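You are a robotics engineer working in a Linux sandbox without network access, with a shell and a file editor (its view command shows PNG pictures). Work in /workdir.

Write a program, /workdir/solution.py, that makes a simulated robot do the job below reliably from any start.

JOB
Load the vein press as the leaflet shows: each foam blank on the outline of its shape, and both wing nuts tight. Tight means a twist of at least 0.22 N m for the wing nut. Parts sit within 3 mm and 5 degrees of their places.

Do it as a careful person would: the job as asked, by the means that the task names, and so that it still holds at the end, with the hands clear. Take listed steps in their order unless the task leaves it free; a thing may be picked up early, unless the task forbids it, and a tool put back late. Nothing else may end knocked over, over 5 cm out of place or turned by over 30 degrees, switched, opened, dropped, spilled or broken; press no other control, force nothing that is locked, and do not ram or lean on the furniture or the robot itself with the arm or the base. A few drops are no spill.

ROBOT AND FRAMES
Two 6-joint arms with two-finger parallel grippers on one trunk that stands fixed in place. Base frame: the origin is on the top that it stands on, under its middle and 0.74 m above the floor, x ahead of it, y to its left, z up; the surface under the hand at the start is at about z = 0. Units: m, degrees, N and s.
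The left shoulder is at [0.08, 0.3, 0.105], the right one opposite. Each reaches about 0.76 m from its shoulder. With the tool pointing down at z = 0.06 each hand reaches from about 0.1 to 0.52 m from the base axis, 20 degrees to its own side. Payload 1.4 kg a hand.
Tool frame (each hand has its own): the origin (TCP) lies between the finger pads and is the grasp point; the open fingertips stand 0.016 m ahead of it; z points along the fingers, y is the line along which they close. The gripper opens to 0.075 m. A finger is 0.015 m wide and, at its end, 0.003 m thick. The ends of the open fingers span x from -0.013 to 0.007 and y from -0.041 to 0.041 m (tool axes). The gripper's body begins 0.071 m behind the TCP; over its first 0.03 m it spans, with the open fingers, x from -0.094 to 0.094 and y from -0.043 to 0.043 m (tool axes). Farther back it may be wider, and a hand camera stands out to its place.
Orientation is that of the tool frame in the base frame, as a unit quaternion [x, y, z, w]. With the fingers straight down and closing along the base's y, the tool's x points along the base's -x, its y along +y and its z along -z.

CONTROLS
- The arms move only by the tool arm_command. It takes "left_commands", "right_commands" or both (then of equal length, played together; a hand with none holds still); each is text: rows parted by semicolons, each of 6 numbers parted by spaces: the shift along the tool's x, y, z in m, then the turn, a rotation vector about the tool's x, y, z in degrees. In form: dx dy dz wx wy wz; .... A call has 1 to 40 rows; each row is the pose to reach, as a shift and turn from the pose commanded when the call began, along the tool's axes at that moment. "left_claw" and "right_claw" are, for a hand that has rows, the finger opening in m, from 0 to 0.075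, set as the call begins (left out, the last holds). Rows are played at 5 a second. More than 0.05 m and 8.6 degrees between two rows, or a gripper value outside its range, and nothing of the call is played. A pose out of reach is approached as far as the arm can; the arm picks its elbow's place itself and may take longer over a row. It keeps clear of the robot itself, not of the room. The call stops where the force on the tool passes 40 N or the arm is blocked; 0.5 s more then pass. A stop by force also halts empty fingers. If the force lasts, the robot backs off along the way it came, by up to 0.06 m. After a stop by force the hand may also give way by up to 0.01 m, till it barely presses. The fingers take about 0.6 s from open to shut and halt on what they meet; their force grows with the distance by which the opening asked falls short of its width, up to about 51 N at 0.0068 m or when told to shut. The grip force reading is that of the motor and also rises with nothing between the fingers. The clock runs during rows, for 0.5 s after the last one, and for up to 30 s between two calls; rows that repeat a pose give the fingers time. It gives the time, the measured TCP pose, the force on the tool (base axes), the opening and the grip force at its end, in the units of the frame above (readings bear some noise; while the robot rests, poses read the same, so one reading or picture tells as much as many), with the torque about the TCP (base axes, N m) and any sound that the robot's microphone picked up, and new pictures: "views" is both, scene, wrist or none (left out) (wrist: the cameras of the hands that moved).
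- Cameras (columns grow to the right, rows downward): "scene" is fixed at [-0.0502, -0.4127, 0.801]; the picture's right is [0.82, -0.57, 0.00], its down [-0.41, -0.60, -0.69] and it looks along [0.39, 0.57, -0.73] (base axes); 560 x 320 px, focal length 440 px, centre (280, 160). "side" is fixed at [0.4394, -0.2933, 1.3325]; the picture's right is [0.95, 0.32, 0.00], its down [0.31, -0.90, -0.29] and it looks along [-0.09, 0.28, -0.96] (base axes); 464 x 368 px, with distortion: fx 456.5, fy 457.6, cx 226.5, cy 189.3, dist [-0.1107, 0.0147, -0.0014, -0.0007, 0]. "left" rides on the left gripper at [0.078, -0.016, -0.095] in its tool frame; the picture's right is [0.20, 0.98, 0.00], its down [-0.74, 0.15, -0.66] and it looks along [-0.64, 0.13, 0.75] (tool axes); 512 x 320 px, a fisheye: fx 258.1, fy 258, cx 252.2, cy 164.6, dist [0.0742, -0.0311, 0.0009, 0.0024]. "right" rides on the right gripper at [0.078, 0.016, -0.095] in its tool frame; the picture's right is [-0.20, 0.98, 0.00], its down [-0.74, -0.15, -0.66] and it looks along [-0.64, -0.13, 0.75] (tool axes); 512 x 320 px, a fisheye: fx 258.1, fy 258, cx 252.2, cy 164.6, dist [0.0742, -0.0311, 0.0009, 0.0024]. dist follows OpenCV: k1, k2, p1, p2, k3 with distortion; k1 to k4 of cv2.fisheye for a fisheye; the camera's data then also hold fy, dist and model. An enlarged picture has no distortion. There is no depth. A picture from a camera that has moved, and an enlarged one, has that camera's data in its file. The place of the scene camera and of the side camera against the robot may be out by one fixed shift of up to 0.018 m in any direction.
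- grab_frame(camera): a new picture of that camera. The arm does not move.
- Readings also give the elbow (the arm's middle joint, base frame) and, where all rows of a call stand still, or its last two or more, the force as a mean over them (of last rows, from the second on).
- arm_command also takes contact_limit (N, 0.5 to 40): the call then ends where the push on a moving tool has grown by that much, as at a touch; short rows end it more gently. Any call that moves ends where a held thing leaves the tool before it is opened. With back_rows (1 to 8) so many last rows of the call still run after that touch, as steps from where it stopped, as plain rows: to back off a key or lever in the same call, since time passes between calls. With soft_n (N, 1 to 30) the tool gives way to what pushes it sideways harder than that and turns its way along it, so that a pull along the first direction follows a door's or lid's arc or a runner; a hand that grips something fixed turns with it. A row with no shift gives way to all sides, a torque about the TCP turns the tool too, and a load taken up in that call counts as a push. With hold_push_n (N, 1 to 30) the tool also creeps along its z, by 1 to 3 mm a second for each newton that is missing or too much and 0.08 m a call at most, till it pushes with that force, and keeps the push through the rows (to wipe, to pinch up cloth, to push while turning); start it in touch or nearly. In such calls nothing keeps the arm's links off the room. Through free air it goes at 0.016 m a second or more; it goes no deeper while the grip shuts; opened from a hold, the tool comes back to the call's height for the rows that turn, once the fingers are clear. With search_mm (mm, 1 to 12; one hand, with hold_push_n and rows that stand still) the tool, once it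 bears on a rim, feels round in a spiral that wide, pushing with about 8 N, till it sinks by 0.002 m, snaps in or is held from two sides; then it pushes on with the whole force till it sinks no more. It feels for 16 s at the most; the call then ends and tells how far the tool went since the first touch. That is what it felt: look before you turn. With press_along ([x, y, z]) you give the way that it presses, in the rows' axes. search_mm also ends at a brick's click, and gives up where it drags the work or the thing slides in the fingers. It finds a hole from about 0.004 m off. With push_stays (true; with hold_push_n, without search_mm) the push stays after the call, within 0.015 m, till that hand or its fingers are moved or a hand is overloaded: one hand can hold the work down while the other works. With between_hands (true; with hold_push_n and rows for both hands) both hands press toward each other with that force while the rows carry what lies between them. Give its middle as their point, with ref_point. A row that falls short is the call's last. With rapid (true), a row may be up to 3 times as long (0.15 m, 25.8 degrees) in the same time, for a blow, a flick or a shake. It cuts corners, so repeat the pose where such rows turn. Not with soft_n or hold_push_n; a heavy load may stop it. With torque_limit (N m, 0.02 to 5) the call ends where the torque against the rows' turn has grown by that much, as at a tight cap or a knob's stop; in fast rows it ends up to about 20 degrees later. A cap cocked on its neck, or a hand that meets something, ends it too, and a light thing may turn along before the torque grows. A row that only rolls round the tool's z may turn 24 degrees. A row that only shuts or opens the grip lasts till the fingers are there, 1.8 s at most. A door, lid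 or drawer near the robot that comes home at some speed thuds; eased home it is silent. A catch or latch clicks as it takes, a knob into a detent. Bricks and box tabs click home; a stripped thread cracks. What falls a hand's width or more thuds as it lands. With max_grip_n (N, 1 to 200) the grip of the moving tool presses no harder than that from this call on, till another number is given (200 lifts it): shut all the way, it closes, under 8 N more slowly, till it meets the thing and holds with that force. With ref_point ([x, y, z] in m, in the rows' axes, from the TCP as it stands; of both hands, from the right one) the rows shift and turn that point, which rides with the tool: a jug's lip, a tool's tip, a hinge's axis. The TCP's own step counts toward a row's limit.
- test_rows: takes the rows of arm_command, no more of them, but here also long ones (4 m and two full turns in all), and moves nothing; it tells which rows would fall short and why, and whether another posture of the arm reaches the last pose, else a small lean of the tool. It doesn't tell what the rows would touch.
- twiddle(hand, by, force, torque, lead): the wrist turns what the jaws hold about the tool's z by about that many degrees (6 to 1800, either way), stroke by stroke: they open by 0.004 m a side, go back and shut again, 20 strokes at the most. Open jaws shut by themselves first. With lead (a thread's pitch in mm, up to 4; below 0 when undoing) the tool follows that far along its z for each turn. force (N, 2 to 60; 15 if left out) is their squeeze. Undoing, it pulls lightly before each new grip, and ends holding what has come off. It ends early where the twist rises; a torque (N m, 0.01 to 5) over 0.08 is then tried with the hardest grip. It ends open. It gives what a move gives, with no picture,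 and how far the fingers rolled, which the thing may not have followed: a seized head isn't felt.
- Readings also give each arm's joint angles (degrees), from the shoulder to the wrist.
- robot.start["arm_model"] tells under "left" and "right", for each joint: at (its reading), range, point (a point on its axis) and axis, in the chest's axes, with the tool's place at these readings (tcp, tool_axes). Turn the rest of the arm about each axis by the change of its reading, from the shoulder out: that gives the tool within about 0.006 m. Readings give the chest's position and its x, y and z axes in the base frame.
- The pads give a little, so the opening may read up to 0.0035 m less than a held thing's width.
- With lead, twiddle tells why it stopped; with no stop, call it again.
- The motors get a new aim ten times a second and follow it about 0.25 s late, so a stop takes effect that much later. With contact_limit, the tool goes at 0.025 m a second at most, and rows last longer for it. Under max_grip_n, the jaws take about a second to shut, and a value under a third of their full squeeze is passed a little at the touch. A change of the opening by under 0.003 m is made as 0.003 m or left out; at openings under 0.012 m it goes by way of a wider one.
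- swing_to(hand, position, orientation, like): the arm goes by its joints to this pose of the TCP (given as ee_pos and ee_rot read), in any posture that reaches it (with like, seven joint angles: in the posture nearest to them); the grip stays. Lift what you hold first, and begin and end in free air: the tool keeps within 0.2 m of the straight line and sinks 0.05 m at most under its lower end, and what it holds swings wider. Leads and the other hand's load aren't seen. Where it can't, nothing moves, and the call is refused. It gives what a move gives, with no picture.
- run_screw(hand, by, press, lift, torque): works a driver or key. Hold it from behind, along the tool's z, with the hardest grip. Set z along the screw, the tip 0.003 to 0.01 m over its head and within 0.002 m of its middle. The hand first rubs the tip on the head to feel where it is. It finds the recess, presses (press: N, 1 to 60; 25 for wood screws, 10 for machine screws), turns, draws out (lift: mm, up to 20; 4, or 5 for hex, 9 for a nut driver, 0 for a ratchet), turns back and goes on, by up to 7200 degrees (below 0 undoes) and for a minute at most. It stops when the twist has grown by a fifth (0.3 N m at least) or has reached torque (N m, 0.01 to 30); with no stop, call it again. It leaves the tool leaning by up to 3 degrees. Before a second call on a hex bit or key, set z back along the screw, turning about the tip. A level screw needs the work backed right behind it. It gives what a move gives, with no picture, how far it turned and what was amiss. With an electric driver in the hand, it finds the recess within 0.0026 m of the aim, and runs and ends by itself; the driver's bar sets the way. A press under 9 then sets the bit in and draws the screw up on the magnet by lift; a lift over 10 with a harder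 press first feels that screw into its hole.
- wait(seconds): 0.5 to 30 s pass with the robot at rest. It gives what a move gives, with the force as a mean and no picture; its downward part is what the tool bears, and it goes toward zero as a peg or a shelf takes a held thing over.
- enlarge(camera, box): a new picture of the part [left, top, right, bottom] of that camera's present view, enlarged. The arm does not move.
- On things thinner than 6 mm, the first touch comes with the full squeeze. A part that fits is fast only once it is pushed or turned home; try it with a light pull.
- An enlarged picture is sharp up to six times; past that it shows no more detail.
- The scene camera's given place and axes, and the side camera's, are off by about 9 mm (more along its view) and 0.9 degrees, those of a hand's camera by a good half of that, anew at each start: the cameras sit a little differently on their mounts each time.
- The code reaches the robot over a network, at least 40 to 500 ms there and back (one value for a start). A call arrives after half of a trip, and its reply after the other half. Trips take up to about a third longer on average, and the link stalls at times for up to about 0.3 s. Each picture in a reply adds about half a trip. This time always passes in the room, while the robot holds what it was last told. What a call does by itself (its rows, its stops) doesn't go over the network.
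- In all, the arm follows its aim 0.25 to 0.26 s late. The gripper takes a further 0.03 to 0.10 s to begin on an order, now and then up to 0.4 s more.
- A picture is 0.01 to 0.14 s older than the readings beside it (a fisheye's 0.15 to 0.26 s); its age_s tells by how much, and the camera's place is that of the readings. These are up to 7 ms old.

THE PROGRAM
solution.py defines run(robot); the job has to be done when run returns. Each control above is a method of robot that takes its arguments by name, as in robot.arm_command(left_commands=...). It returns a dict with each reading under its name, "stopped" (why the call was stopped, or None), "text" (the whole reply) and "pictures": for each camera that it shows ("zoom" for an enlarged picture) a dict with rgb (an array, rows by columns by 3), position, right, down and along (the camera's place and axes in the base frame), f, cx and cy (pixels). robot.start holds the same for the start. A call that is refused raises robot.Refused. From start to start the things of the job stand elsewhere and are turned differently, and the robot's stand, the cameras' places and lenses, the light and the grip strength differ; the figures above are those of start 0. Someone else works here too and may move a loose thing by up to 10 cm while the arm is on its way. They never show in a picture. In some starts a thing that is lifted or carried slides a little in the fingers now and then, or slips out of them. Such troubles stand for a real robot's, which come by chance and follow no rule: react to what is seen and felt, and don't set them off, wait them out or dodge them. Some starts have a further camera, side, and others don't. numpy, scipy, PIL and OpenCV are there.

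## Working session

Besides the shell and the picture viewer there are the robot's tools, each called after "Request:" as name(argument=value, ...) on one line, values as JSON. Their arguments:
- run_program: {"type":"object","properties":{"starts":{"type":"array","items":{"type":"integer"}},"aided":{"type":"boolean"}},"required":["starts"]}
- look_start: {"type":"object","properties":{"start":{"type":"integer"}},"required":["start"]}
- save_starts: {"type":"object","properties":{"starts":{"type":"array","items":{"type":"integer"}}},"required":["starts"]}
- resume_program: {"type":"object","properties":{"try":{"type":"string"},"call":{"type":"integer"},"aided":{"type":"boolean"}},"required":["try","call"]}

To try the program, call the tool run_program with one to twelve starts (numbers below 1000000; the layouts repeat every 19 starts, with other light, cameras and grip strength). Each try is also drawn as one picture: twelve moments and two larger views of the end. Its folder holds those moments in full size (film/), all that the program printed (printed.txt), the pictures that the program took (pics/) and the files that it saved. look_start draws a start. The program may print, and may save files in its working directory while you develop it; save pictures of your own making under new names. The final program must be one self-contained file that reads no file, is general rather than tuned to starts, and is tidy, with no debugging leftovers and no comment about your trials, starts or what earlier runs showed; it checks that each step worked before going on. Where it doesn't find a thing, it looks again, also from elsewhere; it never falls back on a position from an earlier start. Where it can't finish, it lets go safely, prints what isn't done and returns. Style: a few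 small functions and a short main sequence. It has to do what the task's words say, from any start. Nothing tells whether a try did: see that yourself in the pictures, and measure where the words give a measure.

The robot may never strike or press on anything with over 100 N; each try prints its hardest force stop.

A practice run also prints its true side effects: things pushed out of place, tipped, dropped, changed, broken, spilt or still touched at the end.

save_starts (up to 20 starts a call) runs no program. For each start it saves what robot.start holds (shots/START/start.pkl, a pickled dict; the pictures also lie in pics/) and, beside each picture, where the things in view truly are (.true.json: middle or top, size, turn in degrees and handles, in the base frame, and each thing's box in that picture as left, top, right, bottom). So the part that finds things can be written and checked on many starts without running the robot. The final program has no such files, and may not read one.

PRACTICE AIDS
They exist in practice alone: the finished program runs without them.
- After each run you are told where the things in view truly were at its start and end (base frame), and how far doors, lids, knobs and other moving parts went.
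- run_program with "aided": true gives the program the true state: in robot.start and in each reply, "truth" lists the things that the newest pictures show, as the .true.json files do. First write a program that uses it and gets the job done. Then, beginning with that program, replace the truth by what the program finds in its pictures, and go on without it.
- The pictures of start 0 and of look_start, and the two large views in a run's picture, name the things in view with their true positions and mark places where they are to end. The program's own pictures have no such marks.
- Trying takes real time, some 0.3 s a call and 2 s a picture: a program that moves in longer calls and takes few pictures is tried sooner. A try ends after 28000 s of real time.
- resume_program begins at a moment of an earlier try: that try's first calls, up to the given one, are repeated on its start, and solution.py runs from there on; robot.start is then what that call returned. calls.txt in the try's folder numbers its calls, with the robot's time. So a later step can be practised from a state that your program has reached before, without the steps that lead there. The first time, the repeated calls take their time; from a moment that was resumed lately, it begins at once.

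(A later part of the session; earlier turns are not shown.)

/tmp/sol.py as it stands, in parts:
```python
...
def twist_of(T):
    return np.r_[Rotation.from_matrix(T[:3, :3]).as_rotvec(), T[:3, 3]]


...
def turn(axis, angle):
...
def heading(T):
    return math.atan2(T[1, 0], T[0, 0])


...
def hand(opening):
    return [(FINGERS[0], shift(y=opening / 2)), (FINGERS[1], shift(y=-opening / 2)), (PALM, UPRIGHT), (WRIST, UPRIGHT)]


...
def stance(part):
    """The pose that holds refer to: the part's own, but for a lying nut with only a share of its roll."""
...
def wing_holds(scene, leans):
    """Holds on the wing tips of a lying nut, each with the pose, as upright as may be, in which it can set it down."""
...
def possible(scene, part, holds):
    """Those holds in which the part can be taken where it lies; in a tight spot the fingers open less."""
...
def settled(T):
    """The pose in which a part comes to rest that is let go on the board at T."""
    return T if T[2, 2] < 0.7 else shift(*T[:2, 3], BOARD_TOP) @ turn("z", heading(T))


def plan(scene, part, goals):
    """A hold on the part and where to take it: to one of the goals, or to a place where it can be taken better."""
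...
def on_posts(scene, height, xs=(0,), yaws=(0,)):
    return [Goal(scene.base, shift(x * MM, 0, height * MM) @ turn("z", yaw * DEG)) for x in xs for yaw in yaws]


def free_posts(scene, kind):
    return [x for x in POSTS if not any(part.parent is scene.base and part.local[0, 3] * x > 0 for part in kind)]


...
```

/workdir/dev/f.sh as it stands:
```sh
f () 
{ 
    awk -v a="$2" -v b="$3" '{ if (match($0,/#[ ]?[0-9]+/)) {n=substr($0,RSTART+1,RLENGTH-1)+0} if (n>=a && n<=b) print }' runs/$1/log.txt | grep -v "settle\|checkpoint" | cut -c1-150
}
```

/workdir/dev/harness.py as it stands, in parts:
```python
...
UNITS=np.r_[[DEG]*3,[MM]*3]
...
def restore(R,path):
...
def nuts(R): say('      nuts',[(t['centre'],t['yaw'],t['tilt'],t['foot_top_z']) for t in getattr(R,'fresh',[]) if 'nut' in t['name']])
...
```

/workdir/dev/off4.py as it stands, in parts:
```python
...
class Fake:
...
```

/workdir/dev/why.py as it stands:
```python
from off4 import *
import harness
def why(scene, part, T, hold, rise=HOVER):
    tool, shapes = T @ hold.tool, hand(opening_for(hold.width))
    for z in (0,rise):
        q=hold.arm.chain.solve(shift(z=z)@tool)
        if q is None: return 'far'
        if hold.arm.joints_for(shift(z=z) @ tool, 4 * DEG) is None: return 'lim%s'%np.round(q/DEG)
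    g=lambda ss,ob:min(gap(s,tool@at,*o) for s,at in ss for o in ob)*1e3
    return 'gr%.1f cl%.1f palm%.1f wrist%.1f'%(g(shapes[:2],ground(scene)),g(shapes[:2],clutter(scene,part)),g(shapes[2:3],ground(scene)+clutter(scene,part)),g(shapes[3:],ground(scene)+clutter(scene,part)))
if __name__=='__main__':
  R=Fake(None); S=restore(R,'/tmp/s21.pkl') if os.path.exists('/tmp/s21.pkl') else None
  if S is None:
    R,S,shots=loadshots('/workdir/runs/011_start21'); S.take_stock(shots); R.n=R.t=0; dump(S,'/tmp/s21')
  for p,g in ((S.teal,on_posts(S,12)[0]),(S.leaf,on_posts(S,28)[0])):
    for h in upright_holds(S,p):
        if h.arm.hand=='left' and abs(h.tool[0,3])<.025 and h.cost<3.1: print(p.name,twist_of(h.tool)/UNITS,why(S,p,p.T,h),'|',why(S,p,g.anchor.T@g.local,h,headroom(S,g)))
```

Request:
run_program(starts=[22,27,28,32,33,37], aided=true)

```text
start 22: the program ran to its end; ended at 1836 s after 946 calls; force stops 0; side effects: none; picture: runs/042_start22/film.png
truly, at the start (base frame, m): press base middle [0.287, 0.142, 0.056], turned 96.0 degrees; teal mould middle [0.305, 0.365, 0.016], turned -90.0 degrees; foam leaf blank middle [0.313, -0.021, 0.019], turned -90.0 degrees; cream mould middle [0.4, 0.365, 0.016], turned -90.0 degrees; foam petal blank middle [0.225, -0.02, 0.019], turned -90.0 degrees; blue mould middle [0.21, 0.414, 0.016], turned -74.0 degrees; clamp bar middle [0.405, 0.15, 0.016], turned -90.0 degrees; thick washer middle [0.38, -0.027, 0.014], turned -10.0 degrees; thick washer middle [0.364, 0.035, 0.014], turned -16.0 degrees; wing nut middle [0.139, -0.014, 0.008], turned 13.0 degrees; wing nut middle [0.313, -0.132, 0.018], turned 171.0 degrees; red plug middle [0.326, -0.359, 0.007], turned -90.0 degrees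; press work board middle [0.3, 0.15, 0.009], turned -90.0 degrees; vein press leaflet middle [0.563, 0.119, 0.133], turned -90.0 degrees; red plug middle [0.326, -0.431, 0.007], turned -90.0 degrees; red lead middle [0.217, -0.395, 0.003]
truly, at the end (base frame, m): press base middle [0.287, 0.142, 0.056], turned 96.0 degrees; teal mould middle [0.286, 0.142, 0.03], turned 96.0 degrees; foam leaf blank middle [0.287, 0.142, 0.039], turned 96.0 degrees; cream mould middle [0.286, 0.141, 0.047], turned 96.0 degrees; foam petal blank middle [0.287, 0.141, 0.055], turned 95.0 degrees; blue mould middle [0.288, 0.143, 0.064], turned 96.0 degrees; clamp bar middle [0.288, 0.142, 0.078], turned -84.0 degrees; thick washer middle [0.28, 0.212, 0.089], turned 80.0 degrees; thick washer middle [0.294, 0.072, 0.089], turned -175.0 degrees; wing nut middle [0.139, -0.014, 0.008], turned 12.0 degrees; wing nut middle [0.203, 0.059, 0.017], turned -2.0 degrees; red lead middle [0.217, -0.395, 0.003]; red plug middle [0.326, -0.359, 0.007], turned -90.0 degrees; red plug middle [0.326, -0.431, 0.007], turned -90.0 degrees; white plug middle [0.326, -0.508, 0.007], turned -90.0 degrees; press work board middle [0.3, 0.15, 0.009], turned -90.0 degrees
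Not done: the wing nut could not be placed. The wing nuts are not tight. Not on the press: wing nut, wing nut.

start 27: the program ran to its end; ended at 2190 s after 1312 calls; force stops 0; side effects: none; picture: runs/042_start27/film.png
truly, at the start (base frame, m): press base middle [0.28, 0.2, 0.056], turned -90.0 degrees; teal mould middle [0.305, 0.415, 0.016], turned -90.0 degrees; foam leaf blank middle [0.313, 0.029, 0.019], turned -90.0 degrees; cream mould middle [0.4, 0.415, 0.016], turned -90.0 degrees; foam petal blank middle [0.225, 0.03, 0.019], turned -90.0 degrees; blue mould middle [0.184, 0.405, 0.016], turned -117.0 degrees; clamp bar middle [0.405, 0.2, 0.016], turned -90.0 degrees; thick washer middle [0.356, 0.121, 0.014], turned -45.0 degrees; thick washer middle [0.351, 0.166, 0.014], turned -70.0 degrees; wing nut middle [0.399, -0.091, 0.018], turned 109.0 degrees; wing nut middle [0.317, -0.083, 0.018], turned 120.0 degrees; red plug middle [0.326, -0.309, 0.007], turned -90.0 degrees; vein press leaflet middle [0.561, 0.227, 0.133], turned -90.0 degrees; press work board middle [0.3, 0.2, 0.009], turned -90.0 degrees; red plug middle [0.326, -0.381, 0.007], turned -90.0 degrees; red lead middle [0.217, -0.345, 0.003]
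truly, at the end (base frame, m): press base middle [0.279, 0.2, 0.056], turned -91.0 degrees; teal mould middle [0.279, 0.2, 0.03], turned -91.0 degrees; foam leaf blank middle [0.278, 0.199, 0.038], turned -91.0 degrees; cream mould middle [0.279, 0.201, 0.047], turned -91.0 degrees; foam petal blank middle [0.28, 0.2, 0.055], turned -91.0 degrees; blue mould middle [0.28, 0.2, 0.063], turned -91.0 degrees; clamp bar middle [0.28, 0.201, 0.077], turned -91.0 degrees; thick washer middle [0.279, 0.13, 0.088], turned -141.0 degrees; thick washer middle [0.281, 0.27, 0.089], turned -165.0 degrees; wing nut middle [0.28, 0.27, 0.106], turned -90.0 degrees; wing nut middle [0.278, 0.13, 0.105], turned 52.0 degrees; red plug middle [0.326, -0.381, 0.007], turned -90.0 degrees; red lead middle [0.217, -0.345, 0.003]; red plug middle [0.326, -0.309, 0.007], turned -90.0 degrees; white plug middle [0.326, -0.458, 0.007], turned -90.0 degrees; press work board middle [0.3, 0.2, 0.009], turned -90.0 degrees
The press is loaded and both wing nuts are tight.

start 28: the program ran to its end; ended at 2106 s after 1197 calls; force stops 0; side effects: none; picture: runs/042_start28/film.png
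truly, at the start (base frame, m): press base middle [0.33, 0.1, 0.056], turned -90.0 degrees; teal mould middle [0.355, 0.315, 0.016], turned -90.0 degrees; foam leaf blank middle [0.363, -0.071, 0.019], turned -90.0 degrees; cream mould middle [0.45, 0.315, 0.016], turned -90.0 degrees; foam petal blank middle [0.275, -0.07, 0.019], turned -90.0 degrees; blue mould middle [0.191, 0.184, 0.015], turned -65.0 degrees; clamp bar middle [0.455, 0.1, 0.016], turned -90.0 degrees; thick washer middle [0.402, 0.054, 0.014], turned 15.0 degrees; thick washer middle [0.477, -0.088, 0.014], turned 1.0 degrees; wing nut middle [0.189, -0.176, 0.008], turned 15.0 degrees; wing nut middle [0.435, -0.178, 0.018], turned 145.0 degrees; red plug middle [0.376, -0.409, 0.007], turned -90.0 degrees; red plug middle [0.376, -0.481, 0.007], turned -90.0 degrees; press work board middle [0.35, 0.1, 0.009], turned -90.0 degrees; red lead middle [0.267, -0.445, 0.003]; vein press leaflet middle [0.611, 0.101, 0.133], turned -88.0 degrees
truly, at the end (base frame, m): press base middle [0.33, 0.101, 0.056], turned -91.0 degrees; teal mould middle [0.33, 0.101, 0.03], turned -91.0 degrees; foam leaf blank middle [0.327, 0.1, 0.038], turned -90.0 degrees; cream mould middle [0.329, 0.1, 0.046], turned -91.0 degrees; foam petal blank middle [0.33, 0.099, 0.055], turned -91.0 degrees; blue mould middle [0.33, 0.101, 0.063], turned -91.0 degrees; clamp bar middle [0.331, 0.1, 0.077], turned -91.0 degrees; thick washer middle [0.332, 0.171, 0.089], turned -69.0 degrees; thick washer middle [0.33, 0.031, 0.088], turned -88.0 degrees; wing nut middle [0.329, 0.03, 0.104], turned 178.0 degrees; wing nut middle [0.331, 0.17, 0.106], turned -167.0 degrees; red lead middle [0.267, -0.445, 0.003];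 red plug middle [0.376, -0.409, 0.007], turned -90.0 degrees; red plug middle [0.376, -0.481, 0.007], turned -90.0 degrees; white plug middle [0.376, -0.558, 0.007], turned -90.0 degrees; press work board middle [0.35, 0.1, 0.009], turned -90.0 degrees
The press is loaded and both wing nuts are tight.

start 32: the program ran to its end; ended at 1587 s after 742 calls; force stops 0; side effects: none; picture: runs/042_start32/film.png
truly, at the start (base frame, m): press base middle [0.33, 0.0, 0.056], turned -90.0 degrees; teal mould middle [0.355, 0.215, 0.016], turned -90.0 degrees; foam leaf blank middle [0.363, -0.171, 0.019], turned -90.0 degrees; cream mould middle [0.45, 0.215, 0.016], turned -90.0 degrees; foam petal blank middle [0.275, -0.17, 0.019], turned -90.0 degrees; blue mould middle [0.19, 0.108, 0.015], turned 3.0 degrees; clamp bar middle [0.455, 0.0, 0.016], turned -90.0 degrees; thick washer middle [0.467, -0.124, 0.014], turned -145.0 degrees; thick washer middle [0.41, 0.053, 0.014], turned 169.0 degrees; wing nut middle [0.283, -0.302, 0.018], turned 86.0 degrees; wing nut middle [0.201, -0.148, 0.018], turned -42.0 degrees; red plug middle [0.376, -0.509, 0.007], turned -90.0 degrees; red lead middle [0.267, -0.545, 0.003]; red plug middle [0.376, -0.581, 0.007], turned -90.0 degrees; press work board middle [0.35, 0.0, 0.009], turned -90.0 degrees; vein press leaflet middle [0.613, -0.003, 0.133], turned -91.0 degrees
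truly, at the end (base frame, m): press base middle [0.33, 0.0, 0.056], turned -90.0 degrees; teal mould middle [0.33, 0.001, 0.03], turned -90.0 degrees; foam leaf blank middle [0.327, 0.002, 0.039], turned -90.0 degrees; cream mould middle [0.329, 0.0, 0.047], turned -90.0 degrees; foam petal blank middle [0.331, -0.001, 0.055], turned -90.0 degrees; blue mould middle [0.33, 0.001, 0.064], turned -90.0 degrees; clamp bar middle [0.33, 0.0, 0.078], turned -90.0 degrees; thick washer middle [0.33, -0.07, 0.089], turned 135.0 degrees; thick washer middle [0.33, 0.07, 0.089], turned -149.0 degrees; wing nut middle [0.33, 0.07, 0.106], turned -177.0 degrees; wing nut middle [0.182, -0.153, 0.008], turned -55.0 degrees; press work board middle [0.35, 0.0, 0.009], turned -90.0 degrees; red lead middle [0.267, -0.545, 0.003]; red plug middle [0.376, -0.509, 0.007], turned -90.0 degrees; red plug middle [0.376, -0.581, 0.007], turned -90.0 degrees; white plug middle [0.376, -0.658, 0.007], turned -90.0 degrees
CRASH RuntimeError: too many troubles

start 33: the program ran to its end; ended at 1989 s after 972 calls; force stops 0; side effects: none; picture: runs/042_start33/film.png
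truly, at the start (base frame, m): press base middle [0.33, 0.1, 0.056], turned -90.0 degrees; teal mould middle [0.355, 0.315, 0.016], turned -90.0 degrees; foam leaf blank middle [0.363, -0.071, 0.019], turned -90.0 degrees; cream mould middle [0.45, 0.315, 0.016], turned -90.0 degrees; foam petal blank middle [0.275, -0.07, 0.019], turned -90.0 degrees; blue mould middle [0.212, 0.201, 0.016], turned -81.0 degrees; clamp bar middle [0.455, 0.1, 0.016], turned -90.0 degrees; thick washer middle [0.398, 0.116, 0.014], turned 116.0 degrees; thick washer middle [0.424, -0.062, 0.014], turned -127.0 degrees; wing nut middle [0.238, -0.228, 0.008], turned 93.0 degrees; wing nut middle [0.247, 0.035, 0.018], turned 172.0 degrees; red plug middle [0.376, -0.409, 0.007], turned -90.0 degrees; red plug middle [0.376, -0.481, 0.007], turned -90.0 degrees; press work board middle [0.35, 0.1, 0.009], turned -90.0 degrees; red lead middle [0.267, -0.445, 0.003]; vein press leaflet middle [0.612, 0.118, 0.133], turned -91.0 degrees
truly, at the end (base frame, m): press base middle [0.33, 0.1, 0.056], turned -90.0 degrees; teal mould middle [0.33, 0.1, 0.03], turned -90.0 degrees; foam leaf blank middle [0.329, 0.098, 0.039], turned -90.0 degrees; cream mould middle [0.331, 0.099, 0.047], turned -90.0 degrees; foam petal blank middle [0.331, 0.099, 0.056], turned -90.0 degrees; blue mould middle [0.329, 0.1, 0.065], turned -90.0 degrees; clamp bar middle [0.329, 0.1, 0.079], turned -90.0 degrees; thick washer middle [0.329, 0.171, 0.088], turned 26.0 degrees; thick washer middle [0.33, 0.031, 0.092], turned -146.0 degrees; wing nut middle [0.33, 0.17, 0.105], turned -36.0 degrees; wing nut middle [0.231, 0.029, 0.017], turned 0.0 degrees; red lead middle [0.267, -0.445, 0.003];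 red plug middle [0.376, -0.409, 0.007], turned -90.0 degrees; red plug middle [0.376, -0.481, 0.007], turned -90.0 degrees; white plug middle [0.376, -0.558, 0.007], turned -90.0 degrees; press work board middle [0.35, 0.1, 0.009], turned -90.0 degrees
Not done: the wing nut could not be placed. The wing nuts are not tight. Not on the press: wing nut.

start 37: the program ran to its end; ended at 2053 s after 1103 calls; force stops 0; side effects: none; picture: runs/042_start37/film.png
truly, at the start (base frame, m): press base middle [0.332, 0.151, 0.056], turned 176.0 degrees; teal mould middle [0.355, 0.315, 0.016], turned -90.0 degrees; foam leaf blank middle [0.363, -0.071, 0.019], turned -90.0 degrees; cream mould middle [0.45, 0.315, 0.016], turned -90.0 degrees; foam petal blank middle [0.275, -0.07, 0.019], turned -90.0 degrees; blue mould middle [0.221, 0.389, 0.016], turned 154.0 degrees; clamp bar middle [0.465, 0.115, 0.016], turned 92.0 degrees; thick washer middle [0.4, 0.036, 0.014], turned 87.0 degrees; thick washer middle [0.428, -0.099, 0.014], turned -21.0 degrees; wing nut middle [0.328, -0.204, 0.018], turned 159.0 degrees; wing nut middle [0.189, 0.072, 0.008], turned -9.0 degrees; red plug middle [0.376, -0.409, 0.007], turned -90.0 degrees; red plug middle [0.376, -0.481, 0.007], turned -90.0 degrees; press work board middle [0.35, 0.1, 0.009], turned -90.0 degrees; red lead middle [0.267, -0.445, 0.003]; white plug middle [0.376, -0.558, 0.007], turned -90.0 degrees
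truly, at the end (base frame, m): press base middle [0.332, 0.151, 0.056], turned 176.0 degrees; teal mould middle [0.332, 0.151, 0.03], turned 176.0 degrees; foam leaf blank middle [0.333, 0.154, 0.038], turned 176.0 degrees; cream mould middle [0.332, 0.152, 0.047], turned 176.0 degrees; foam petal blank middle [0.333, 0.152, 0.055], turned 175.0 degrees; blue mould middle [0.333, 0.15, 0.063], turned 176.0 degrees; clamp bar middle [0.331, 0.151, 0.077], turned 176.0 degrees; thick washer middle [0.262, 0.155, 0.088], turned -47.0 degrees; thick washer middle [0.402, 0.145, 0.089], turned -123.0 degrees; wing nut middle [0.402, 0.146, 0.106], turned 13.0 degrees; wing nut middle [0.262, 0.156, 0.105], turned -160.0 degrees; red lead middle [0.267, -0.445, 0.003]; red plug middle [0.376, -0.409, 0.007], turned -90.0 degrees; red plug middle [0.376, -0.481, 0.007], turned -90.0 degrees; white plug middle [0.376, -0.558, 0.007], turned -90.0 degrees; press work board middle [0.35, 0.1, 0.009], turned -90.0 degrees
The press is loaded and both wing nuts are tight.
```

```bash
cd /workdir; dev/sum.sh 042 | sed 's/<#[0-9]* wing nut [^>]*113.\] -> [^>]*>//g; s/<#[0-9]* wing nut [^>]*109.\] -> [^>]*>//g; s/arm_command stopped in row [0-9]* ([a-z]* hand): //g; s/; the commanded.*$//' | cut -c1-600
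```

```text
=== 042_start22 Not done: the wing nut could not be placed. The wing nuts are not tight. Not on the press: wing nut, wing nut.
 teal:l~ leaf:l
  !!(86) out of reach
 leaf:l
  !!(121) out of reach
 {123 the held thing left th}
  !!(123) stopped in row 3 (left hand): the held thing left the tool
 leaf:l {147 the held thing left th}
  !!(147) stopped in row 3 (left hand): the held thing left the tool
 leaf:r
  !!(172) the leaf blank is not in the hand
 leaf:r {194 the held thing left t}
  !!(197) the leaf blank is not in the hand
 leaf:l [-0.   0.2  1.8 -2.2 -1.5  0.5] leaf:l [-0.1  0.6  0.3  0.4  0.4  1.5] cream:l petal:l {356 the held thing left th} blue:l~~~~ clamp:l washer:l washer:l wing:r> wing:l> wing:l> wing:l> wing:l> wing:l> wing:l> wing:l> wing:l> wing:l> wing:l> wing:l> wing:l> wing:l> wing:l> wing:l>
END calls 946 t 1835.8 real 1086
=== 042_start27 The press is loaded and both wing nuts are tight.
 teal:l leaf:l [0.  0.1 0.1 0.4 0.4 1. ] cream:l petal:l [-0.  -0.1  0.1  0.5 -0.   0. ] blue:l {209 the held thing left th}
  !!(209) stopped in row 5 (left hand): the held thing left the tool
 blue:l~ clamp:l washer:l washer:l wing:l> wing:r> wing:l  wing:r> wing:l> wing:r> wing:l   tight@84.6(0.5)
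  !!(911) the wing nut does not show on its post

  !!(1267) the wing nut does not get tight
 tight@84.7(0.56) tight@84.5(0.54)
END calls 1312 t 2189.8 real 1708
=== 042_start28 The press is loaded and both wing nuts are tight.
 teal:l leaf:l [-0.  -0.4  0.1  0.3 -0.2  0.8] cream:l petal:l {164 the held thing left th} blue:r clamp:l washer:l~~~~~~~~~ washer:r~~~~ wing:r> wing:l> wing:l  wing:r> wing:l> wing:l   tight@84.7(0.57)
  !!(1035) the wing nut does not show on its post
 tight@83.8(0.65) tight@84.3(0.5)
END calls 1197 t 2106.1 real 1658
=== 042_start32 CRASH RuntimeError: too many troubles
 teal:l <#41 wing nut [ 201. -148. 18.] -> [ 182. -153. 8.] -55.0 121> leaf:r [ 0.1  0.   0.2 -1.  -0.   1.3] cream:l petal:l {201 the held thing left th} blue:l <#228 blue mould [190. 108. 15.] -> [110. 96. 7.] 0.0 0>
  !!(231) the blue mould is not where it was
 blue:l~~~~~~ clamp:l washer:l washer:r wing:r> wing:l  wing:l>
  !!(575) the wing nut is not where it was
 wing:r>
  !!(589) the wing nut is not where it was
 wing:l>
  !!(605) the wing nut is not where it was
 wing:l>
  !!(620) the wing nut is not where it was
 wing:r>
  !!(636) the wing nut is not where it was
 wing:l>
  !!(652) the wing nut is not where it was
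 wing:l>
  !!(667) the wing nut is not where it was
 wing:l>
  !!(682) the wing nut is not where it was
 wing:l>
  !!(697) the wing nut is not where it was
 wing:l>
  !!(712) the wing nut is not where it was
 wing:l>
  !!(727) the wing nut is not where it was
 wing:l>
  !!(742) the wing nut is not where it was

END calls 742 t 1586.3 real 922
=== 042_start33 Not done: the wing nut could not be placed. The wing nuts are not tight. Not on the press: wing nut.
 teal:l~~~~~~
  !!(66) the teal mould does not go down its posts
 leaf:l [ 0.  -0.2 -0.2  1.1  0.5  0.5] cream:l petal:l [-0.1 -0.  -0.1  0.8  0.7 -0.1] blue:l clamp:l washer:l <#343 clamp bar [329. 99. 82.] -> [330. 99. 78.] -90.0 0>~ washer:r~~~ wing:r> wing:r> wing:l   wing:r> wing:l> wing:l> wing:l> wing:l> wing:l> wing:l> wing:l> wing:l> wing:l> wing:l> wing:l> wing:l> wing:l> wing:l> wing:l>
END calls 972 t 1989.4 real 1205
=== 042_start37 The press is loaded and both wing nuts are tight.
 teal:l leaf:l> [ 0.6  0.4 -0.1  0.9 -0.2  0.6] leaf:l {109 the held thing left th}
  !!(109) stopped in row 2 (left hand): the held thing left the tool

  !!(118) the leaf blank is not in the hand
 leaf:l {144 the held thing left th}
  !!(144) stopped in row 4 (left hand): the held thing left the tool
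 leaf:l {166 the held thing left th}
  !!(166) stopped in row 3 (left hand): the held thing left the tool

  !!(174) the leaf blank is not in the hand
 leaf:l {194 the held thing left th}
  !!(199) the leaf blank is not in the hand
 leaf:l [-0.   0.2 -0.7 -1.2  0.1  0.5] cream:l petal:l> [ 0.1 -0.5 -0.1  2.2  0.9  0.2] petal:l {320 the held thing left th} blue:l <#386 foam petal blank [334. 150. 59.] -> [333. 152. 55.] 176.0 0> clamp:l washer:l washer:l wing:r> wing:r> wing:l  wing:l> wing:l> wing:r> wing:l   tight@84.2(0.5) {1010 the torque grew by t} tight@84.6(0.61) tight@84.1(0.5)
END calls 1103 t 2053.2 real 1484
```

```bash
cd /workdir; . dev/f.sh; grep -n "^plan wing\|^gripped\|^placed" runs/042_start33/log.txt | tail -14 | cut -c1-130; f 042_start33 905 945 | cut -c1-140 | grep -v "board q\|press base q"
```

```text
594:gripped 0.0129 16.3 [-0.1 -0.1 -0.  -0.8  0.2 -0.3]
604:placed [-0.1 -0.1 -4.4  1.9  0.4  0. ]
605:plan wing nut left 0.0 [ -15.7  119.3 -119.3   -1.7   16.5    6.5] board
611:gripped 0.0129 16.6 [ 0.2  0.2  0.1  0.1 -0.6  0.2]
621:placed [-0.6 -0.1 -3.5  0.7  0.4 -0.3]
622:plan wing nut left 0.0 [ -15.7  119.3 -119.3   -1.7   16.5    6.5] board
628:gripped 0.0129 17.5 [ 0.2  0.  -0.1 -0.7 -0.5 -0.6]
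638:placed [-0.  -0.1 -4.3  1.   0.9  0.9]
639:plan wing nut left 0.0 [ -15.7  119.3 -119.3   -1.7   16.5    6.5] board
645:gripped 0.0129 16.9 [-0.   0.   0.1 -0.5  0.1  0.2]
655:placed [-0.1  0.1 -4.3  1.7  0.5  0. ]
656:plan wing nut left 0.0 [ -15.7  119.3 -119.3   -1.7   16.5    6.5] board
662:gripped 0.0129 18.6 [ 0.2 -0.1 -0.2 -0.1 -1.1 -0.2]
672:placed [ 0.2 -0.3 -4.3  1.3  1.   0.2]
   #905 l zoom wing nut q0.96 moved [ 0.1 -0.1 -0.  -0.6  0.3  0.4] err [-0.8 -0.2  0.2  0.4]
gripped 0.0129 17.5 [ 0.2  0.  -0.1 -0.7 -0.5 -0.6]
   #914 l zoom wing nut q0.89 moved [-0.2  0.3  0.  -0.1  0.2  0.6] err [-0.7  0.5 -0.1  0. ]
   #918 l zoom wing nut q0.91 moved [ 0.  -0.1 -0.1 -0.2  0.1  0. ] err [-0.2 -0.2  0.   0.1]
   #920 l zoom wing nut q0.90 moved [ 0.2 -0.1  0.  -0.1  0.2 -0. ] err [-0.9 -0.1 -0.2  0.3]
   #926 l zoom wing nut q0.98 moved [-0.2 -0.1 -1.3 -0.5  0.5 -0.1] err [-0.7 -0.1  0.5  0.2]
placed [-0.  -0.1 -4.3  1.   0.9  0.9]
plan wing nut left 0.0 [ -15.7  119.3 -119.3   -1.7   16.5    6.5] board
   #929 l zoom wing nut q0.96 moved [ 0.2 -0.1  0.3 -0.2  0.3 -0.1] err [-0.5 -0.   0.2 -0. ]
   #931 l zoom wing nut q0.98 moved [ 0.1 -0.1  0.1 -0.8  0.1  1. ] err [-0.5 -0.1  0.2  0.1]
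gripped 0.0129 16.9 [-0.   0.   0.1 -0.5  0.1  0.2]
   #936 l zoom wing nut q0.91 moved [-0.3  0.3  0.1 -0.   0.2 -0. ] err [-0.5 -0.1  1.   0.6]
   #940 l zoom wing nut q0.92 moved [-0.1 -0.1 -0.1 -0.1  0.1  0. ] err [-1.1  0.6 -0.1 -0. ]
   #942 l zoom wing nut q0.87 moved [ 0.4 -0.1  0.  -0.   0.2 -0. ] err [-1.4  0.   0.7  0.3]
```

```bash
cd /workdir; . dev/f.sh; f 042_start22 880 925 | cut -c1-140 | grep -v "board q\|press base q"
```

```text
   #885 l zoom wing nut q0.94 moved [-0.4 -0.4  0.  -1.  -0.2  0.5] err [-0.1 -0.4  0.   0.1]
   #889 l zoom wing nut q0.93 moved [-0.1  0.   0.  -0.  -0.  -0. ] err [ 0.2 -0.  -0.7 -0.5]
   #891 l zoom wing nut q0.89 moved [ 0.4  0.2  0.1 -0.   0.2 -0.1] err [ 0.4 -0.2  0.  -0.1]
   #898 l zoom wing nut q0.98 moved [ 0.1 -0.2 -1.  -0.7  0.5 -0.1] err [ 0.4 -0.2 -0.3  0.5]
placed [ 0.3 -0.1 -4.2  1.3  0.5  0.8]
plan wing nut left 0.0 [ -15.7  119.3 -119.3   -1.7   16.5    6.5] board
   #901 l zoom wing nut q0.98 moved [ 0.  -0.3  0.3 -0.1  0.1 -0.1] err [ 0.2  0.1 -0.3  0.4]
   #903 l zoom wing nut q0.94 moved [-0.  -0.   0.1 -0.5 -0.1 -0. ] err [ 0.2  0.1 -0.3  0.4]
gripped 0.0128 17.8 [-0.  -0.3 -0.2 -0.8 -0.2 -1.4]
   #908 l zoom wing nut q0.95 moved [-0.4 -0.   0.1 -0.7  0.4  0.2] err [-0.  -0.6  0.6  0.5]
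   #912 l zoom wing nut q0.91 moved [-0.1 -0.1 -0.  -0.  -0.   0. ] err [-0.  -0.1  0.2 -0.2]
   #914 l zoom wing nut q0.92 moved [ 0.5  0.1 -0.  -0.   0.2 -0. ] err [-0.3  0.4  0.  -0.2]
   #922 l zoom wing nut q0.99 moved [ 0.2  0.  -0.9 -0.7  0.5 -0.1] err [ 0.2 -0.1 -0.3 -0. ]
placed [ 0.1  0.2 -4.1  1.9  0.5  0.7]
plan wing nut left 0.0 [ -15.7  119.3 -119.3   -1.7   16.5    6.5] board
   #925 l zoom wing nut q0.99 moved [-0.2 -0.   0.1 -0.2  0.2 -0.1] err [ 0.1  0.1 -0.3 -0.1]
```

```bash
cd /workdir/dev; cat > chk3.py <<'EOF'
from why import *
R=Fake(None); S=restore(R,'/workdir/runs/042_start22/washer8.pkl')
p=S.nuts[0]; gs=on_posts(S,92.3,free_posts(S,S.nuts),range(0,360,10))
for k in range(4):
    print('nut at',twist_of(p.T)/UNITS, heading(p.T)/DEG)
    righting=wing_holds(S,(48,54,60,-60,-66,-72))
    if p.T[2,2]<.7:
        print([ (h.arm.hand[0],round(h.cost,1),why(S,p,stance(p),h)) for h in righting if h.arm.hand=='left' or k<2])
        print('firsts',[(h.arm.hand,h.cost) for h in possible(S,p,righting)])
    h,g=plan(S,p,gs); T=g.anchor.T@g.local
    print(h.arm.hand,h.cost,twist_of(h.tool)/UNITS,twist_of(T)/UNITS)
    p.put(settled(T),0,0)
    if k==1: S.lay(p,p.T@turn('z',-4*DEG))
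EOF
python3 chk3.py
```

```text
nut at [  -1.3  117.8  121.4  310.7 -133.9   16.7] 172.76881434049264
[('l', np.float64(1.5), 'lim[ 48.  28. 103.  28.  71. 134.]'), ('l', np.float64(1.7), 'gr-1.0 cl3.7 palm37.1 wrist14.6'), ('r', np.float64(1.5), 'lim[ 49.  38.  77.  88. 107. -30.]'), ('r', np.float64(1.7), 'lim[ 46.  34.  88.  90. 114. 151.]'), ('l', np.float64(2.5), 'lim[ 50.  30.  97.  36.  76. 135.]'), ('l', np.float64(2.7), 'gr-1.0 cl3.6 palm30.3 wrist17.3'), ('r', np.float64(2.5), 'gr-1.0 cl3.0 palm21.5 wrist18.7'), ('r', np.float64(2.7), 'lim[ 44.  29.  94.  84. 112. 147.]'), ('l', np.float64(3.5), 'lim[ 52.  32.  91.  44.  81. 136.]'), ('l', np.float64(3.7), 'gr-1.0 cl3.4 palm31.0 wrist21.7'), ('r', np.float64(3.5), 'gr-1.0 cl3.0 palm31.9 wrist31.6'), ('r', np.float64(3.7), 'lim[ 42.  23. 100.  77. 110. 143.]')]
firsts []
right 1.0 [90.  -0.   0.  -1.5 16.5  6.5] [ 90.    0.   -0.  193.7  77.5  17.5]
nut at [ 90.    0.   -0.  193.7  77.5  17.5] 3.0241159523905717e-16
[('l', np.float64(1.5), 'lim[ 70.  37.  80.  91. 100. -17.]'), ('l', np.float64(1.7), 'lim[ 68.  33.  92.  95. 105. 163.]'), ('r', np.float64(1.5), 'lim[ 60.   4. 138.  12.  76. 154.]'), ('r', np.float64(1.7), 'gr0.2 cl17.3 palm23.2 wrist22.3'), ('l', np.float64(2.5), 'gr0.2 cl7.1 palm22.0 wrist45.2'), ('l', np.float64(2.7), 'lim[ 66.  27.  98.  89. 104. 161.]'), ('r', np.float64(2.5), 'lim[ 62.   5. 132.  21.  79. 154.]'), ('r', np.float64(2.7), 'gr0.2 cl19.7 palm22.6 wrist26.6'), ('l', np.float64(3.5), 'gr0.2 cl10.5 palm19.9 wrist39.5'), ('l', np.float64(3.7), 'lim[ 65.  22. 104.  82. 102. 158.]'), ('r', np.float64(3.5), 'lim[ 63.   8. 126.  30.  82. 154.]'), ('r', np.float64(3.7), 'gr0.2 cl22.6 palm21.7 wrist33.7')]
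firsts [('right', np.float64(1.6666666666666667)), ('left', np.float64(2.5)), ('right', np.float64(2.6666666666666665)), ('left', np.float64(3.5)), ('right', np.float64(3.6666666666666665))]
left 2.5 [ 86.6  86.6 -56.2  -0.    7.7  21.9] [ 14.7   3.9  29.8 193.7  65.5  11.1]
nut at [  0.    0.   26.  193.7  65.5   9. ] 25.999999999999993
left 0.0 [  0.  165.    0.   -1.7   0.   20.3] [ -0.1   0.2 -12.  287.4  81.5 101.7]
nut at [  0.    0.  -12.  287.4  81.5   9. ] -12.002191578011306Traceback (most recent call last):
  File "/workdir/dev/chk3.py", line 10, in <module>
    h,g=plan(S,p,gs); T=g.anchor.T@g.local
        ~~~~^^^^^^^^
  File "/workdir/src/i_hold.py", line 161, in plan
    raise Trouble("no way to take the " + part.name)
harness.Trouble: no way to take the wing nut
```

```bash
cd /workdir; . dev/f.sh; f 042_start32 28 44 | cut -c1-140 | tail -32;  f 042_start32 565 606 | cut -c1-140 | grep -v "board q\|press base q"; sed -n 22,42p runs/042_start32/calls.txt | tr '\n' ';'
```

```text
   #29 l wide board q0.90 moved [ 0.2  0.4  0.5 -3.9  2.7 -2.6] err [ 1.6 -4.2 -4.6 -0.1]
   #29 l wide board q0.89 moved [-0.4  0.1 -0.1  0.8 -2.1 -4.3] err [ 3.  -5.6 -4.6 -0.4]
   #29 l wide teal mould q1.00 moved [-0.4 -0.3 -0.3  3.5 -1.3 -2.7] err [ 6.  -3.5 -0.3 -0.4]
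   #29 r wide cream mould q1.00 moved [ 0.2  0.4 -0.1 -1.9  1.6  3.2] err [ 2.9 -6.2 -0.1 -0.3]
   #29 l wide clamp bar q1.00 moved [-0.2 -0.3 -0.   4.7 -0.2 -0.8] err [ 2.3 -7.2  0.  -0.6]
   #29 r wide leaf blank q1.00 moved [-1.5 -0.3  0.5  0.4  2.8 -9.1] err [ 9.9 -7.3 -0.3 -1.5]
   #29 r wide leaf blank q1.00 moved [-0.2  0.   1.1 -3.2 -8.3 -0.3] err [ 3.  -4.9 -0.3 -0.6]
   #29 l wide washer q1.00 moved [-0.2 -0.  -0.9 -0.9 -4.2  0.4] err [ 3.9 -5.1 -0.5  3.9]
   #29 l wide washer q0.57 moved [ 0.  0.  0.  0.  0. -0.] err [ 3.7 -4.5 -0.5  3.1]
offsets [array([-2.6,  0.5, -1.3,  1.7,  0.2,  2.1]), array([ 1.6,  0.8, -1.2, -3.1,  0.1, -1.5])]
   board (array([358.,  11.,   0.]), -88, 0.0, array([ 2. , -5.7, -4.4, -0.2]))
   press base (array([338.,  12.,   9.]), -88, 2.6, array([ 0.,  0., -0.,  0.]))
   teal mould (array([357., 228.,   9.]), -88, 2.7, array([ 2.1,  0.4, -0.7,  0.1]))
   blue mould (array([196., 112.,  12.]), 5, 2.6, array([ 0.6, -2.8,  2.7, -0.2]))
   cream mould (array([451., 230.,   9.]), -88, 2.4, array([ 0.4, -1.2, -0.4,  0.1]))
   clamp bar (array([463.,  16.,   9.]), -88, 0.0, array([ 0.1, -0.9, -0. , -0.1]))
   leaf blank (array([ 381., -157.,   17.]), -88, 0.0, array([ 1.5, -0.8, -0.4, -0.3]))
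   petal blank (array([ 291., -162.,   17.]), -88, 0.0, array([ 0.7, -2.4, -0.8, -0.4]))
   washer (array([418.,  68.,   9.]), -5, 0.0, array([ 1.3,  0. , -0.7,  3.5]))
   washer (array([ 481., -108.,    9.]), -4, 0.0, array([  0.9,  -1.2,  -0.2, -41. ]))
   wing nut (array([ 290., -296.,   17.]), 88, 0.0, array([-0.9, -4.3, -0.6,  0.2]))
   wing nut (array([ 222., -133.,   16.]), -39, 0.0, array([-1. , -1.4, -2.9,  1.1]))
plan teal mould left 1.0 [  0.  170.    0.   -0.6   0.   20. ] press base
   #31 l wide press base q0.53 moved [-0. -0.  0.  0.  0.  0.] err [0. 0. 0. 0.]
   #32 l zoom teal mould q0.98 moved [ 0.   0.3  0.1  0.9  0.  -0. ] err [ 1.1 -2.7 -0.6  0.1]
   #33 l zoom teal mould q1.00 moved [-0.2  0.1 -0.  -0.1 -0.1  0.1] err [ 1.1 -2.7 -0.6  0.1]
   #35 l zoom teal mould q0.97 moved [ 0.  -0.   0.2 -0.1  0.1  0.2] err [ 1.1 -2.8 -0.5  0.1]
   #36 l zoom teal mould q1.00 moved [-0.1 -0.   0.1 -0.   0.1  0.2] err [ 1.1 -2.8 -0.6  0.1]
MOVED #41 wing nut [ 201. -148.   18.] -> [ 182. -153.    8.] -55.0 121
gripped 0.0554 56.4 [-0.1  0.  -0.1 -0.6  1.1 -0.9]
   #43 l zoom teal mould q0.89 moved [-0.  -0.4 -0.  -1.6  0.   0.3] err [ 1.2 -0.3  0.1  0.3]
   #44 l zoom teal mould q1.00 moved [-0.6  0.1 -0.  -0.  -0.1  0. ] err [ 1.1 -0.3  0.1  0.3]
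   #574 l wide wing nut q0.15 moved [-0.  0. -0. -0. -0.  0.] err [18.6  4.5  7.1 14.2]
   #575 l zoom wing nut q0.14 moved [ 0.  0. -0.  0. -0.  0.] err [18.6  4.5  7.1 14.2]
TROUBLE the wing nut is not where it was
   #582 r zoom wing nut q0.49 moved [-0.  0.  0.  0. -0.  0.] err [ 1.   0.6 -1.2  0.6]
   #586 r zoom wing nut q0.42 moved [ 0.  0. -0.  0. -0. -0.] err [ 1.   0.9 -1.6  0.4]
plan wing nut right 0.0 [ -15.7  119.3 -119.3   -1.7   16.5    6.5] board
   #588 r wide wing nut q0.32 moved [-0.  0. -0.  0.  0. -0.] err [ 1.4  1.2 -0.7  0.4]
   #589 r zoom wing nut q0.14 moved [ 0. -0.  0.  0. -0. -0.] err [ 1.4  1.2 -0.7  0.4]
TROUBLE the wing nut is not where it was
   #596 r wide wing nut q0.81 moved [ 0.5  2.2  0.5 -4.5 -0.5 -0.1] err [-3.2  0.6 -1.   0.3]
   #597 r zoom wing nut q0.65 moved [-0.6  0.2 -0.4 -0.1 -0.1 -0.1] err [-0.5  1.2 -0.8  0.4]
   #601 r zoom wing nut q0.61 moved [-0.6 -0.  -1.1  0.2  0.3 -0.1] err [-0.   0.9 -1.1  0.4]
plan wing nut left 1.0 [ -29.6  110.4 -110.4   -4.7   15.6    6.5] board
   #604 l wide wing nut q0.46 moved [-0.  0. -0.  0. -0. -0.] err [-0.1  0.9 -0.7  0.3]
   #605 l zoom wing nut q0.11 moved [ 0.  0. -0.  0. -0.  0.] err [-0.1  0.9 -0.7  0.3]
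TROUBLE the wing nut is not where it was
22 54.3 s arm_command;23 54.5 s enlarge;24 56.5 s arm_command;25 56.7 s grab_frame;26 58.7 s arm_command;27 58.9 s grab_frame;28 61.5 s arm_command;29 61.7 s grab_frame;30 83.0 s arm_command;31 83.2 s grab_frame;32 83.6 s enlarge;33 83.9 s enlarge;34 87.5 s arm_command;35 87.7 s enlarge;36 88.0 s enlarge;37 91.4 s arm_command;38 94.5 s arm_command;39 97.6 s arm_command;40 100.7 s arm_command;41 103.0 s arm_command;42 104.7 s arm_command;
```

```bash
cd /workdir; . dev/f.sh; f 042_start37 66 225 | cut -c1-140 | grep -v "board q\|press base q\| wide \(teal\|cream\|petal\|wing\|washer\|blue\|clamp\)"
```

```text
   #66 REPORT teal mould believed [-0.2  0.5 20.7 -0.1  0.2] true [ 0. -0. 22.  0.  0.]
   #70 l zoom teal mould q1.00 moved [-0.   0.   0.  -0.2 -0.  -0.1] err [-0.4  0.3 -0.1 -0. ]
   #71 l zoom teal mould q0.96 moved [ 0.   0.   0.  -0.   0.  -0.1] err [-0.4  0.3 -0.2 -0. ]
placed [ 0.  -0.   0.   0.3 -0.2 -0.1]
plan leaf blank left 1.0 [  0.  170.    0.   -7.6   0.   12.5] board
   #74 l zoom leaf blank q1.00 moved [ 0.   0.  -0.  -0.   0.   0.3] err [-2.3  0.1 -1.3 -0.7]
   #76 l zoom leaf blank q1.00 moved [ 0.1 -0.   0.1 -0.6  1.3  0.5] err [-2.3  0.1 -1.3 -0.7]
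gripped 0.0439 5.3 [-0.   0.1  0.  -0.1 -0.6 -0.8]
   #85 l zoom leaf blank q0.98 moved [-0.6  0.2  0.2  0.2 -0.7  1. ] err [-2.5  0.1 -0.3 -0.4]
   #89 l zoom leaf blank q0.99 moved [-0.  0.  0. -0.  0.  0.] err [-1.5  0.3  0.  -0.6]
   #91 l zoom leaf blank q0.99 moved [ 0.  -0.1  0.1 -0.1  0.  -0. ] err [-2.4 -0.1  0.5 -0.3]
   #99 l zoom leaf blank q1.00 moved [ 0.   0.1  0.1 -0.  -0.   0.4] err [-2.4  0.1 -0.3 -0.5]
placed [ 0.6  0.4 -0.1  0.9 -0.2  0.6]
plan leaf blank left 3.6999999999999997 [179.3  15.7  -0.   -8.5  -0.3  16. ] teal mould
   #102 l zoom leaf blank q1.00 moved [-0.   0.  -0.   0.1 -0.1  0.4] err [-1.1  0.3 -0.6 -0.6]
   #104 l zoom leaf blank q1.00 moved [-0.1 -0.   0.3  0.8  0.4  0.4] err [-1.1  0.3 -0.6 -0.6]
gripped 0.0428 9.4 [-0.2  0.4  0.   0.9  1.1 -2. ]
  # 109 arm_command stopped in row 2 (left hand): the held thing left the tool; the commanded pose is now the measured one 
TROUBLE stopped in row 2 (left hand): the held thing left the tool; the commanded pose is now the measured one
   #111 l zoom leaf blank q0.95 moved [-4.  -7.5  0.7  6.8 -2.6 -1. ] err [4.3 2.7 9.8 0.2]
   #118 l zoom leaf blank q0.08 moved [-0.  0. -0. -0.  0.  0.] err [ 59.1 126.1 113.2 177.3]
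   #118 l zoom teal mould q1.00 moved [ 0.   0.   0.  -0.  -0.1 -0.1] err [-0.3  0.3 -0.1  0.1]
TROUBLE the leaf blank is not in the hand
   #130 l zoom leaf blank q1.00 moved [-0.   0.   0.  -0.  -0.   0.8] err [-0.7 -0.7 -0.2  0.1]
   #134 l zoom leaf blank q1.00 moved [ 0.1  0.1 -0.   0.1 -0.2  0.4] err [-0.6 -1.  -0.3  0.1]
plan leaf blank left 4.5 [179.3  15.7  -0.   -8.5  -0.3  16. ] teal mould
   #137 l zoom leaf blank q1.00 moved [-0.   0.  -0.   0.  -0.1  0.4] err [-0.2 -0.6 -0.5 -0. ]
   #139 l zoom leaf blank q1.00 moved [-0.   0.   0.  -0.2  0.1  0.2] err [-0.2 -0.5 -0.4 -0. ]
gripped 0.0431 6.5 [-0.2  0.2 -0.1  1.   0.3 -1.7]
  # 144 arm_command stopped in row 4 (left hand): the held thing left the tool; the commanded pose is now the measured one 
TROUBLE stopped in row 4 (left hand): the held thing left the tool; the commanded pose is now the measured one
   #145 l zoom leaf blank q0.90 moved [-2.7 -7.6  1.   5.6  0.8 -7.3] err [ 3.9  1.  10.   0. ]
   #153 l zoom leaf blank q1.00 moved [ 0.   0.  -0.   0.  -0.   0.6] err [-0.4 -1.  -0.4 -0.1]
   #157 l zoom leaf blank q1.00 moved [-0.   0.  -0.  -0.  -0.1  0.2] err [-0.5 -1.  -0.4 -0.1]
plan leaf blank left 5.3 [179.3  15.7  -0.   -8.5  -0.3  16. ] teal mould
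   #160 l zoom leaf blank q1.00 moved [-0.   0.  -0.1 -0.  -0.1  0.3] err [-0.1 -0.7 -0.5 -0.2]
   #162 l zoom leaf blank q1.00 moved [-0.   0.  -0.1 -0.8 -0.5  0. ] err [-0.1 -0.7 -0.5 -0.2]
gripped 0.042 5.1 [-0.4  0.4  0.3  0.4  0.7 -3.3]
  # 166 arm_command stopped in row 3 (left hand): the held thing left the tool; the commanded pose is now the measured one 
TROUBLE stopped in row 3 (left hand): the held thing left the tool; the commanded pose is now the measured one
   #167 l zoom leaf blank q0.69 moved [-7.  -9.1  0.   5.9  0.7  3. ] err [ 5.5  3.  15.  -1.5]
   #171 l wide leaf blank q0.03 moved [ 0. -0.  0.  0.  0.  0.] err [57.9  2.8 47.6 56.3]
   #172 l zoom leaf blank q0.04 moved [-0.  0. -0.  0.  0. -0.] err [58.6  1.1 47.  56.3]
   #174 l zoom leaf blank q0.03 moved [ 0.  0. -0.  0. -0.  0.] err [57.6  3.2 13.  56.3]
TROUBLE the leaf blank is not in the hand
   #181 l wide leaf blank q1.00 moved [-0.6 -0.3 -0.5 -0.2 -1.8  3.6] err [-1.5 -2.5 -0.8 -0.9]
   #182 l zoom leaf blank q1.00 moved [ 0.  -0.   0.1  0.  -0.   0.5] err [-0.1 -1.2 -0.4 -0.7]
   #186 l zoom leaf blank q1.00 moved [ 0.  -0.   0.  -0.1 -0.1  0.1] err [-0.2 -1.5 -0.4 -0.7]
plan leaf blank left 4.699999999999999 [177.8  15.6 -15.6  -6.4   0.1  17. ] teal mould
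   #189 l zoom leaf blank q1.00 moved [-0.   0.   0.   0.  -0.1  0.2] err [ 0.  -1.  -0.7 -0.8]
   #191 l zoom leaf blank q1.00 moved [-0.1  0.1 -0.1 -1.3 -0.9 -0.2] err [-0.  -1.  -0.8 -0.8]
  # 194 arm_command stopped in row 5 (left hand): the held thing left the tool; the commanded pose is now the measured one 
gripped 0.0386 0.1 [ 0.   0.2 -0.2 -0.3  0.  -3.7]
   #197 l zoom leaf blank q0.18 moved [-0.  0.  0. -0.  0. -0.] err [ 2.3 -1.1 38.3 -4.7]
   #199 l zoom leaf blank q0.91 moved [-1.4  0.8 -0.4 -1.  -0.3 -1.1] err [11.4  4.4 19.7  0.3]
TROUBLE the leaf blank is not in the hand
   #207 l zoom leaf blank q1.00 moved [ 0.   0.   0.1 -0.1 -0.1  0.6] err [ 0.6 -1.2 -0.4  0. ]
   #211 l zoom leaf blank q1.00 moved [ 0.   0.   0.  -0.  -0.1  0.1] err [ 0.6 -1.3 -0.3  0. ]
plan leaf blank left 2.6999999999999997 [-180.     0.     0.    -8.5    0.    16. ] teal mould
   #214 l zoom leaf blank q1.00 moved [-0.   0.  -0.1 -0.1 -0.1  0.2] err [ 1.  -0.7 -0.6 -0.1]
   #216 l zoom leaf blank q1.00 moved [-0.   0.  -0.1 -0.7 -0.5  0.1] err [ 1.  -0.7 -0.6 -0. ]
gripped 0.0437 5.4 [-0.1 -0.   0.   0.2  0.4 -1.1]
   #221 l zoom leaf blank q0.96 moved [-0.  -1.2  0.3 -0.  -0.3  0.4] err [ 1.3 -0.8  0.8 -0. ]
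```

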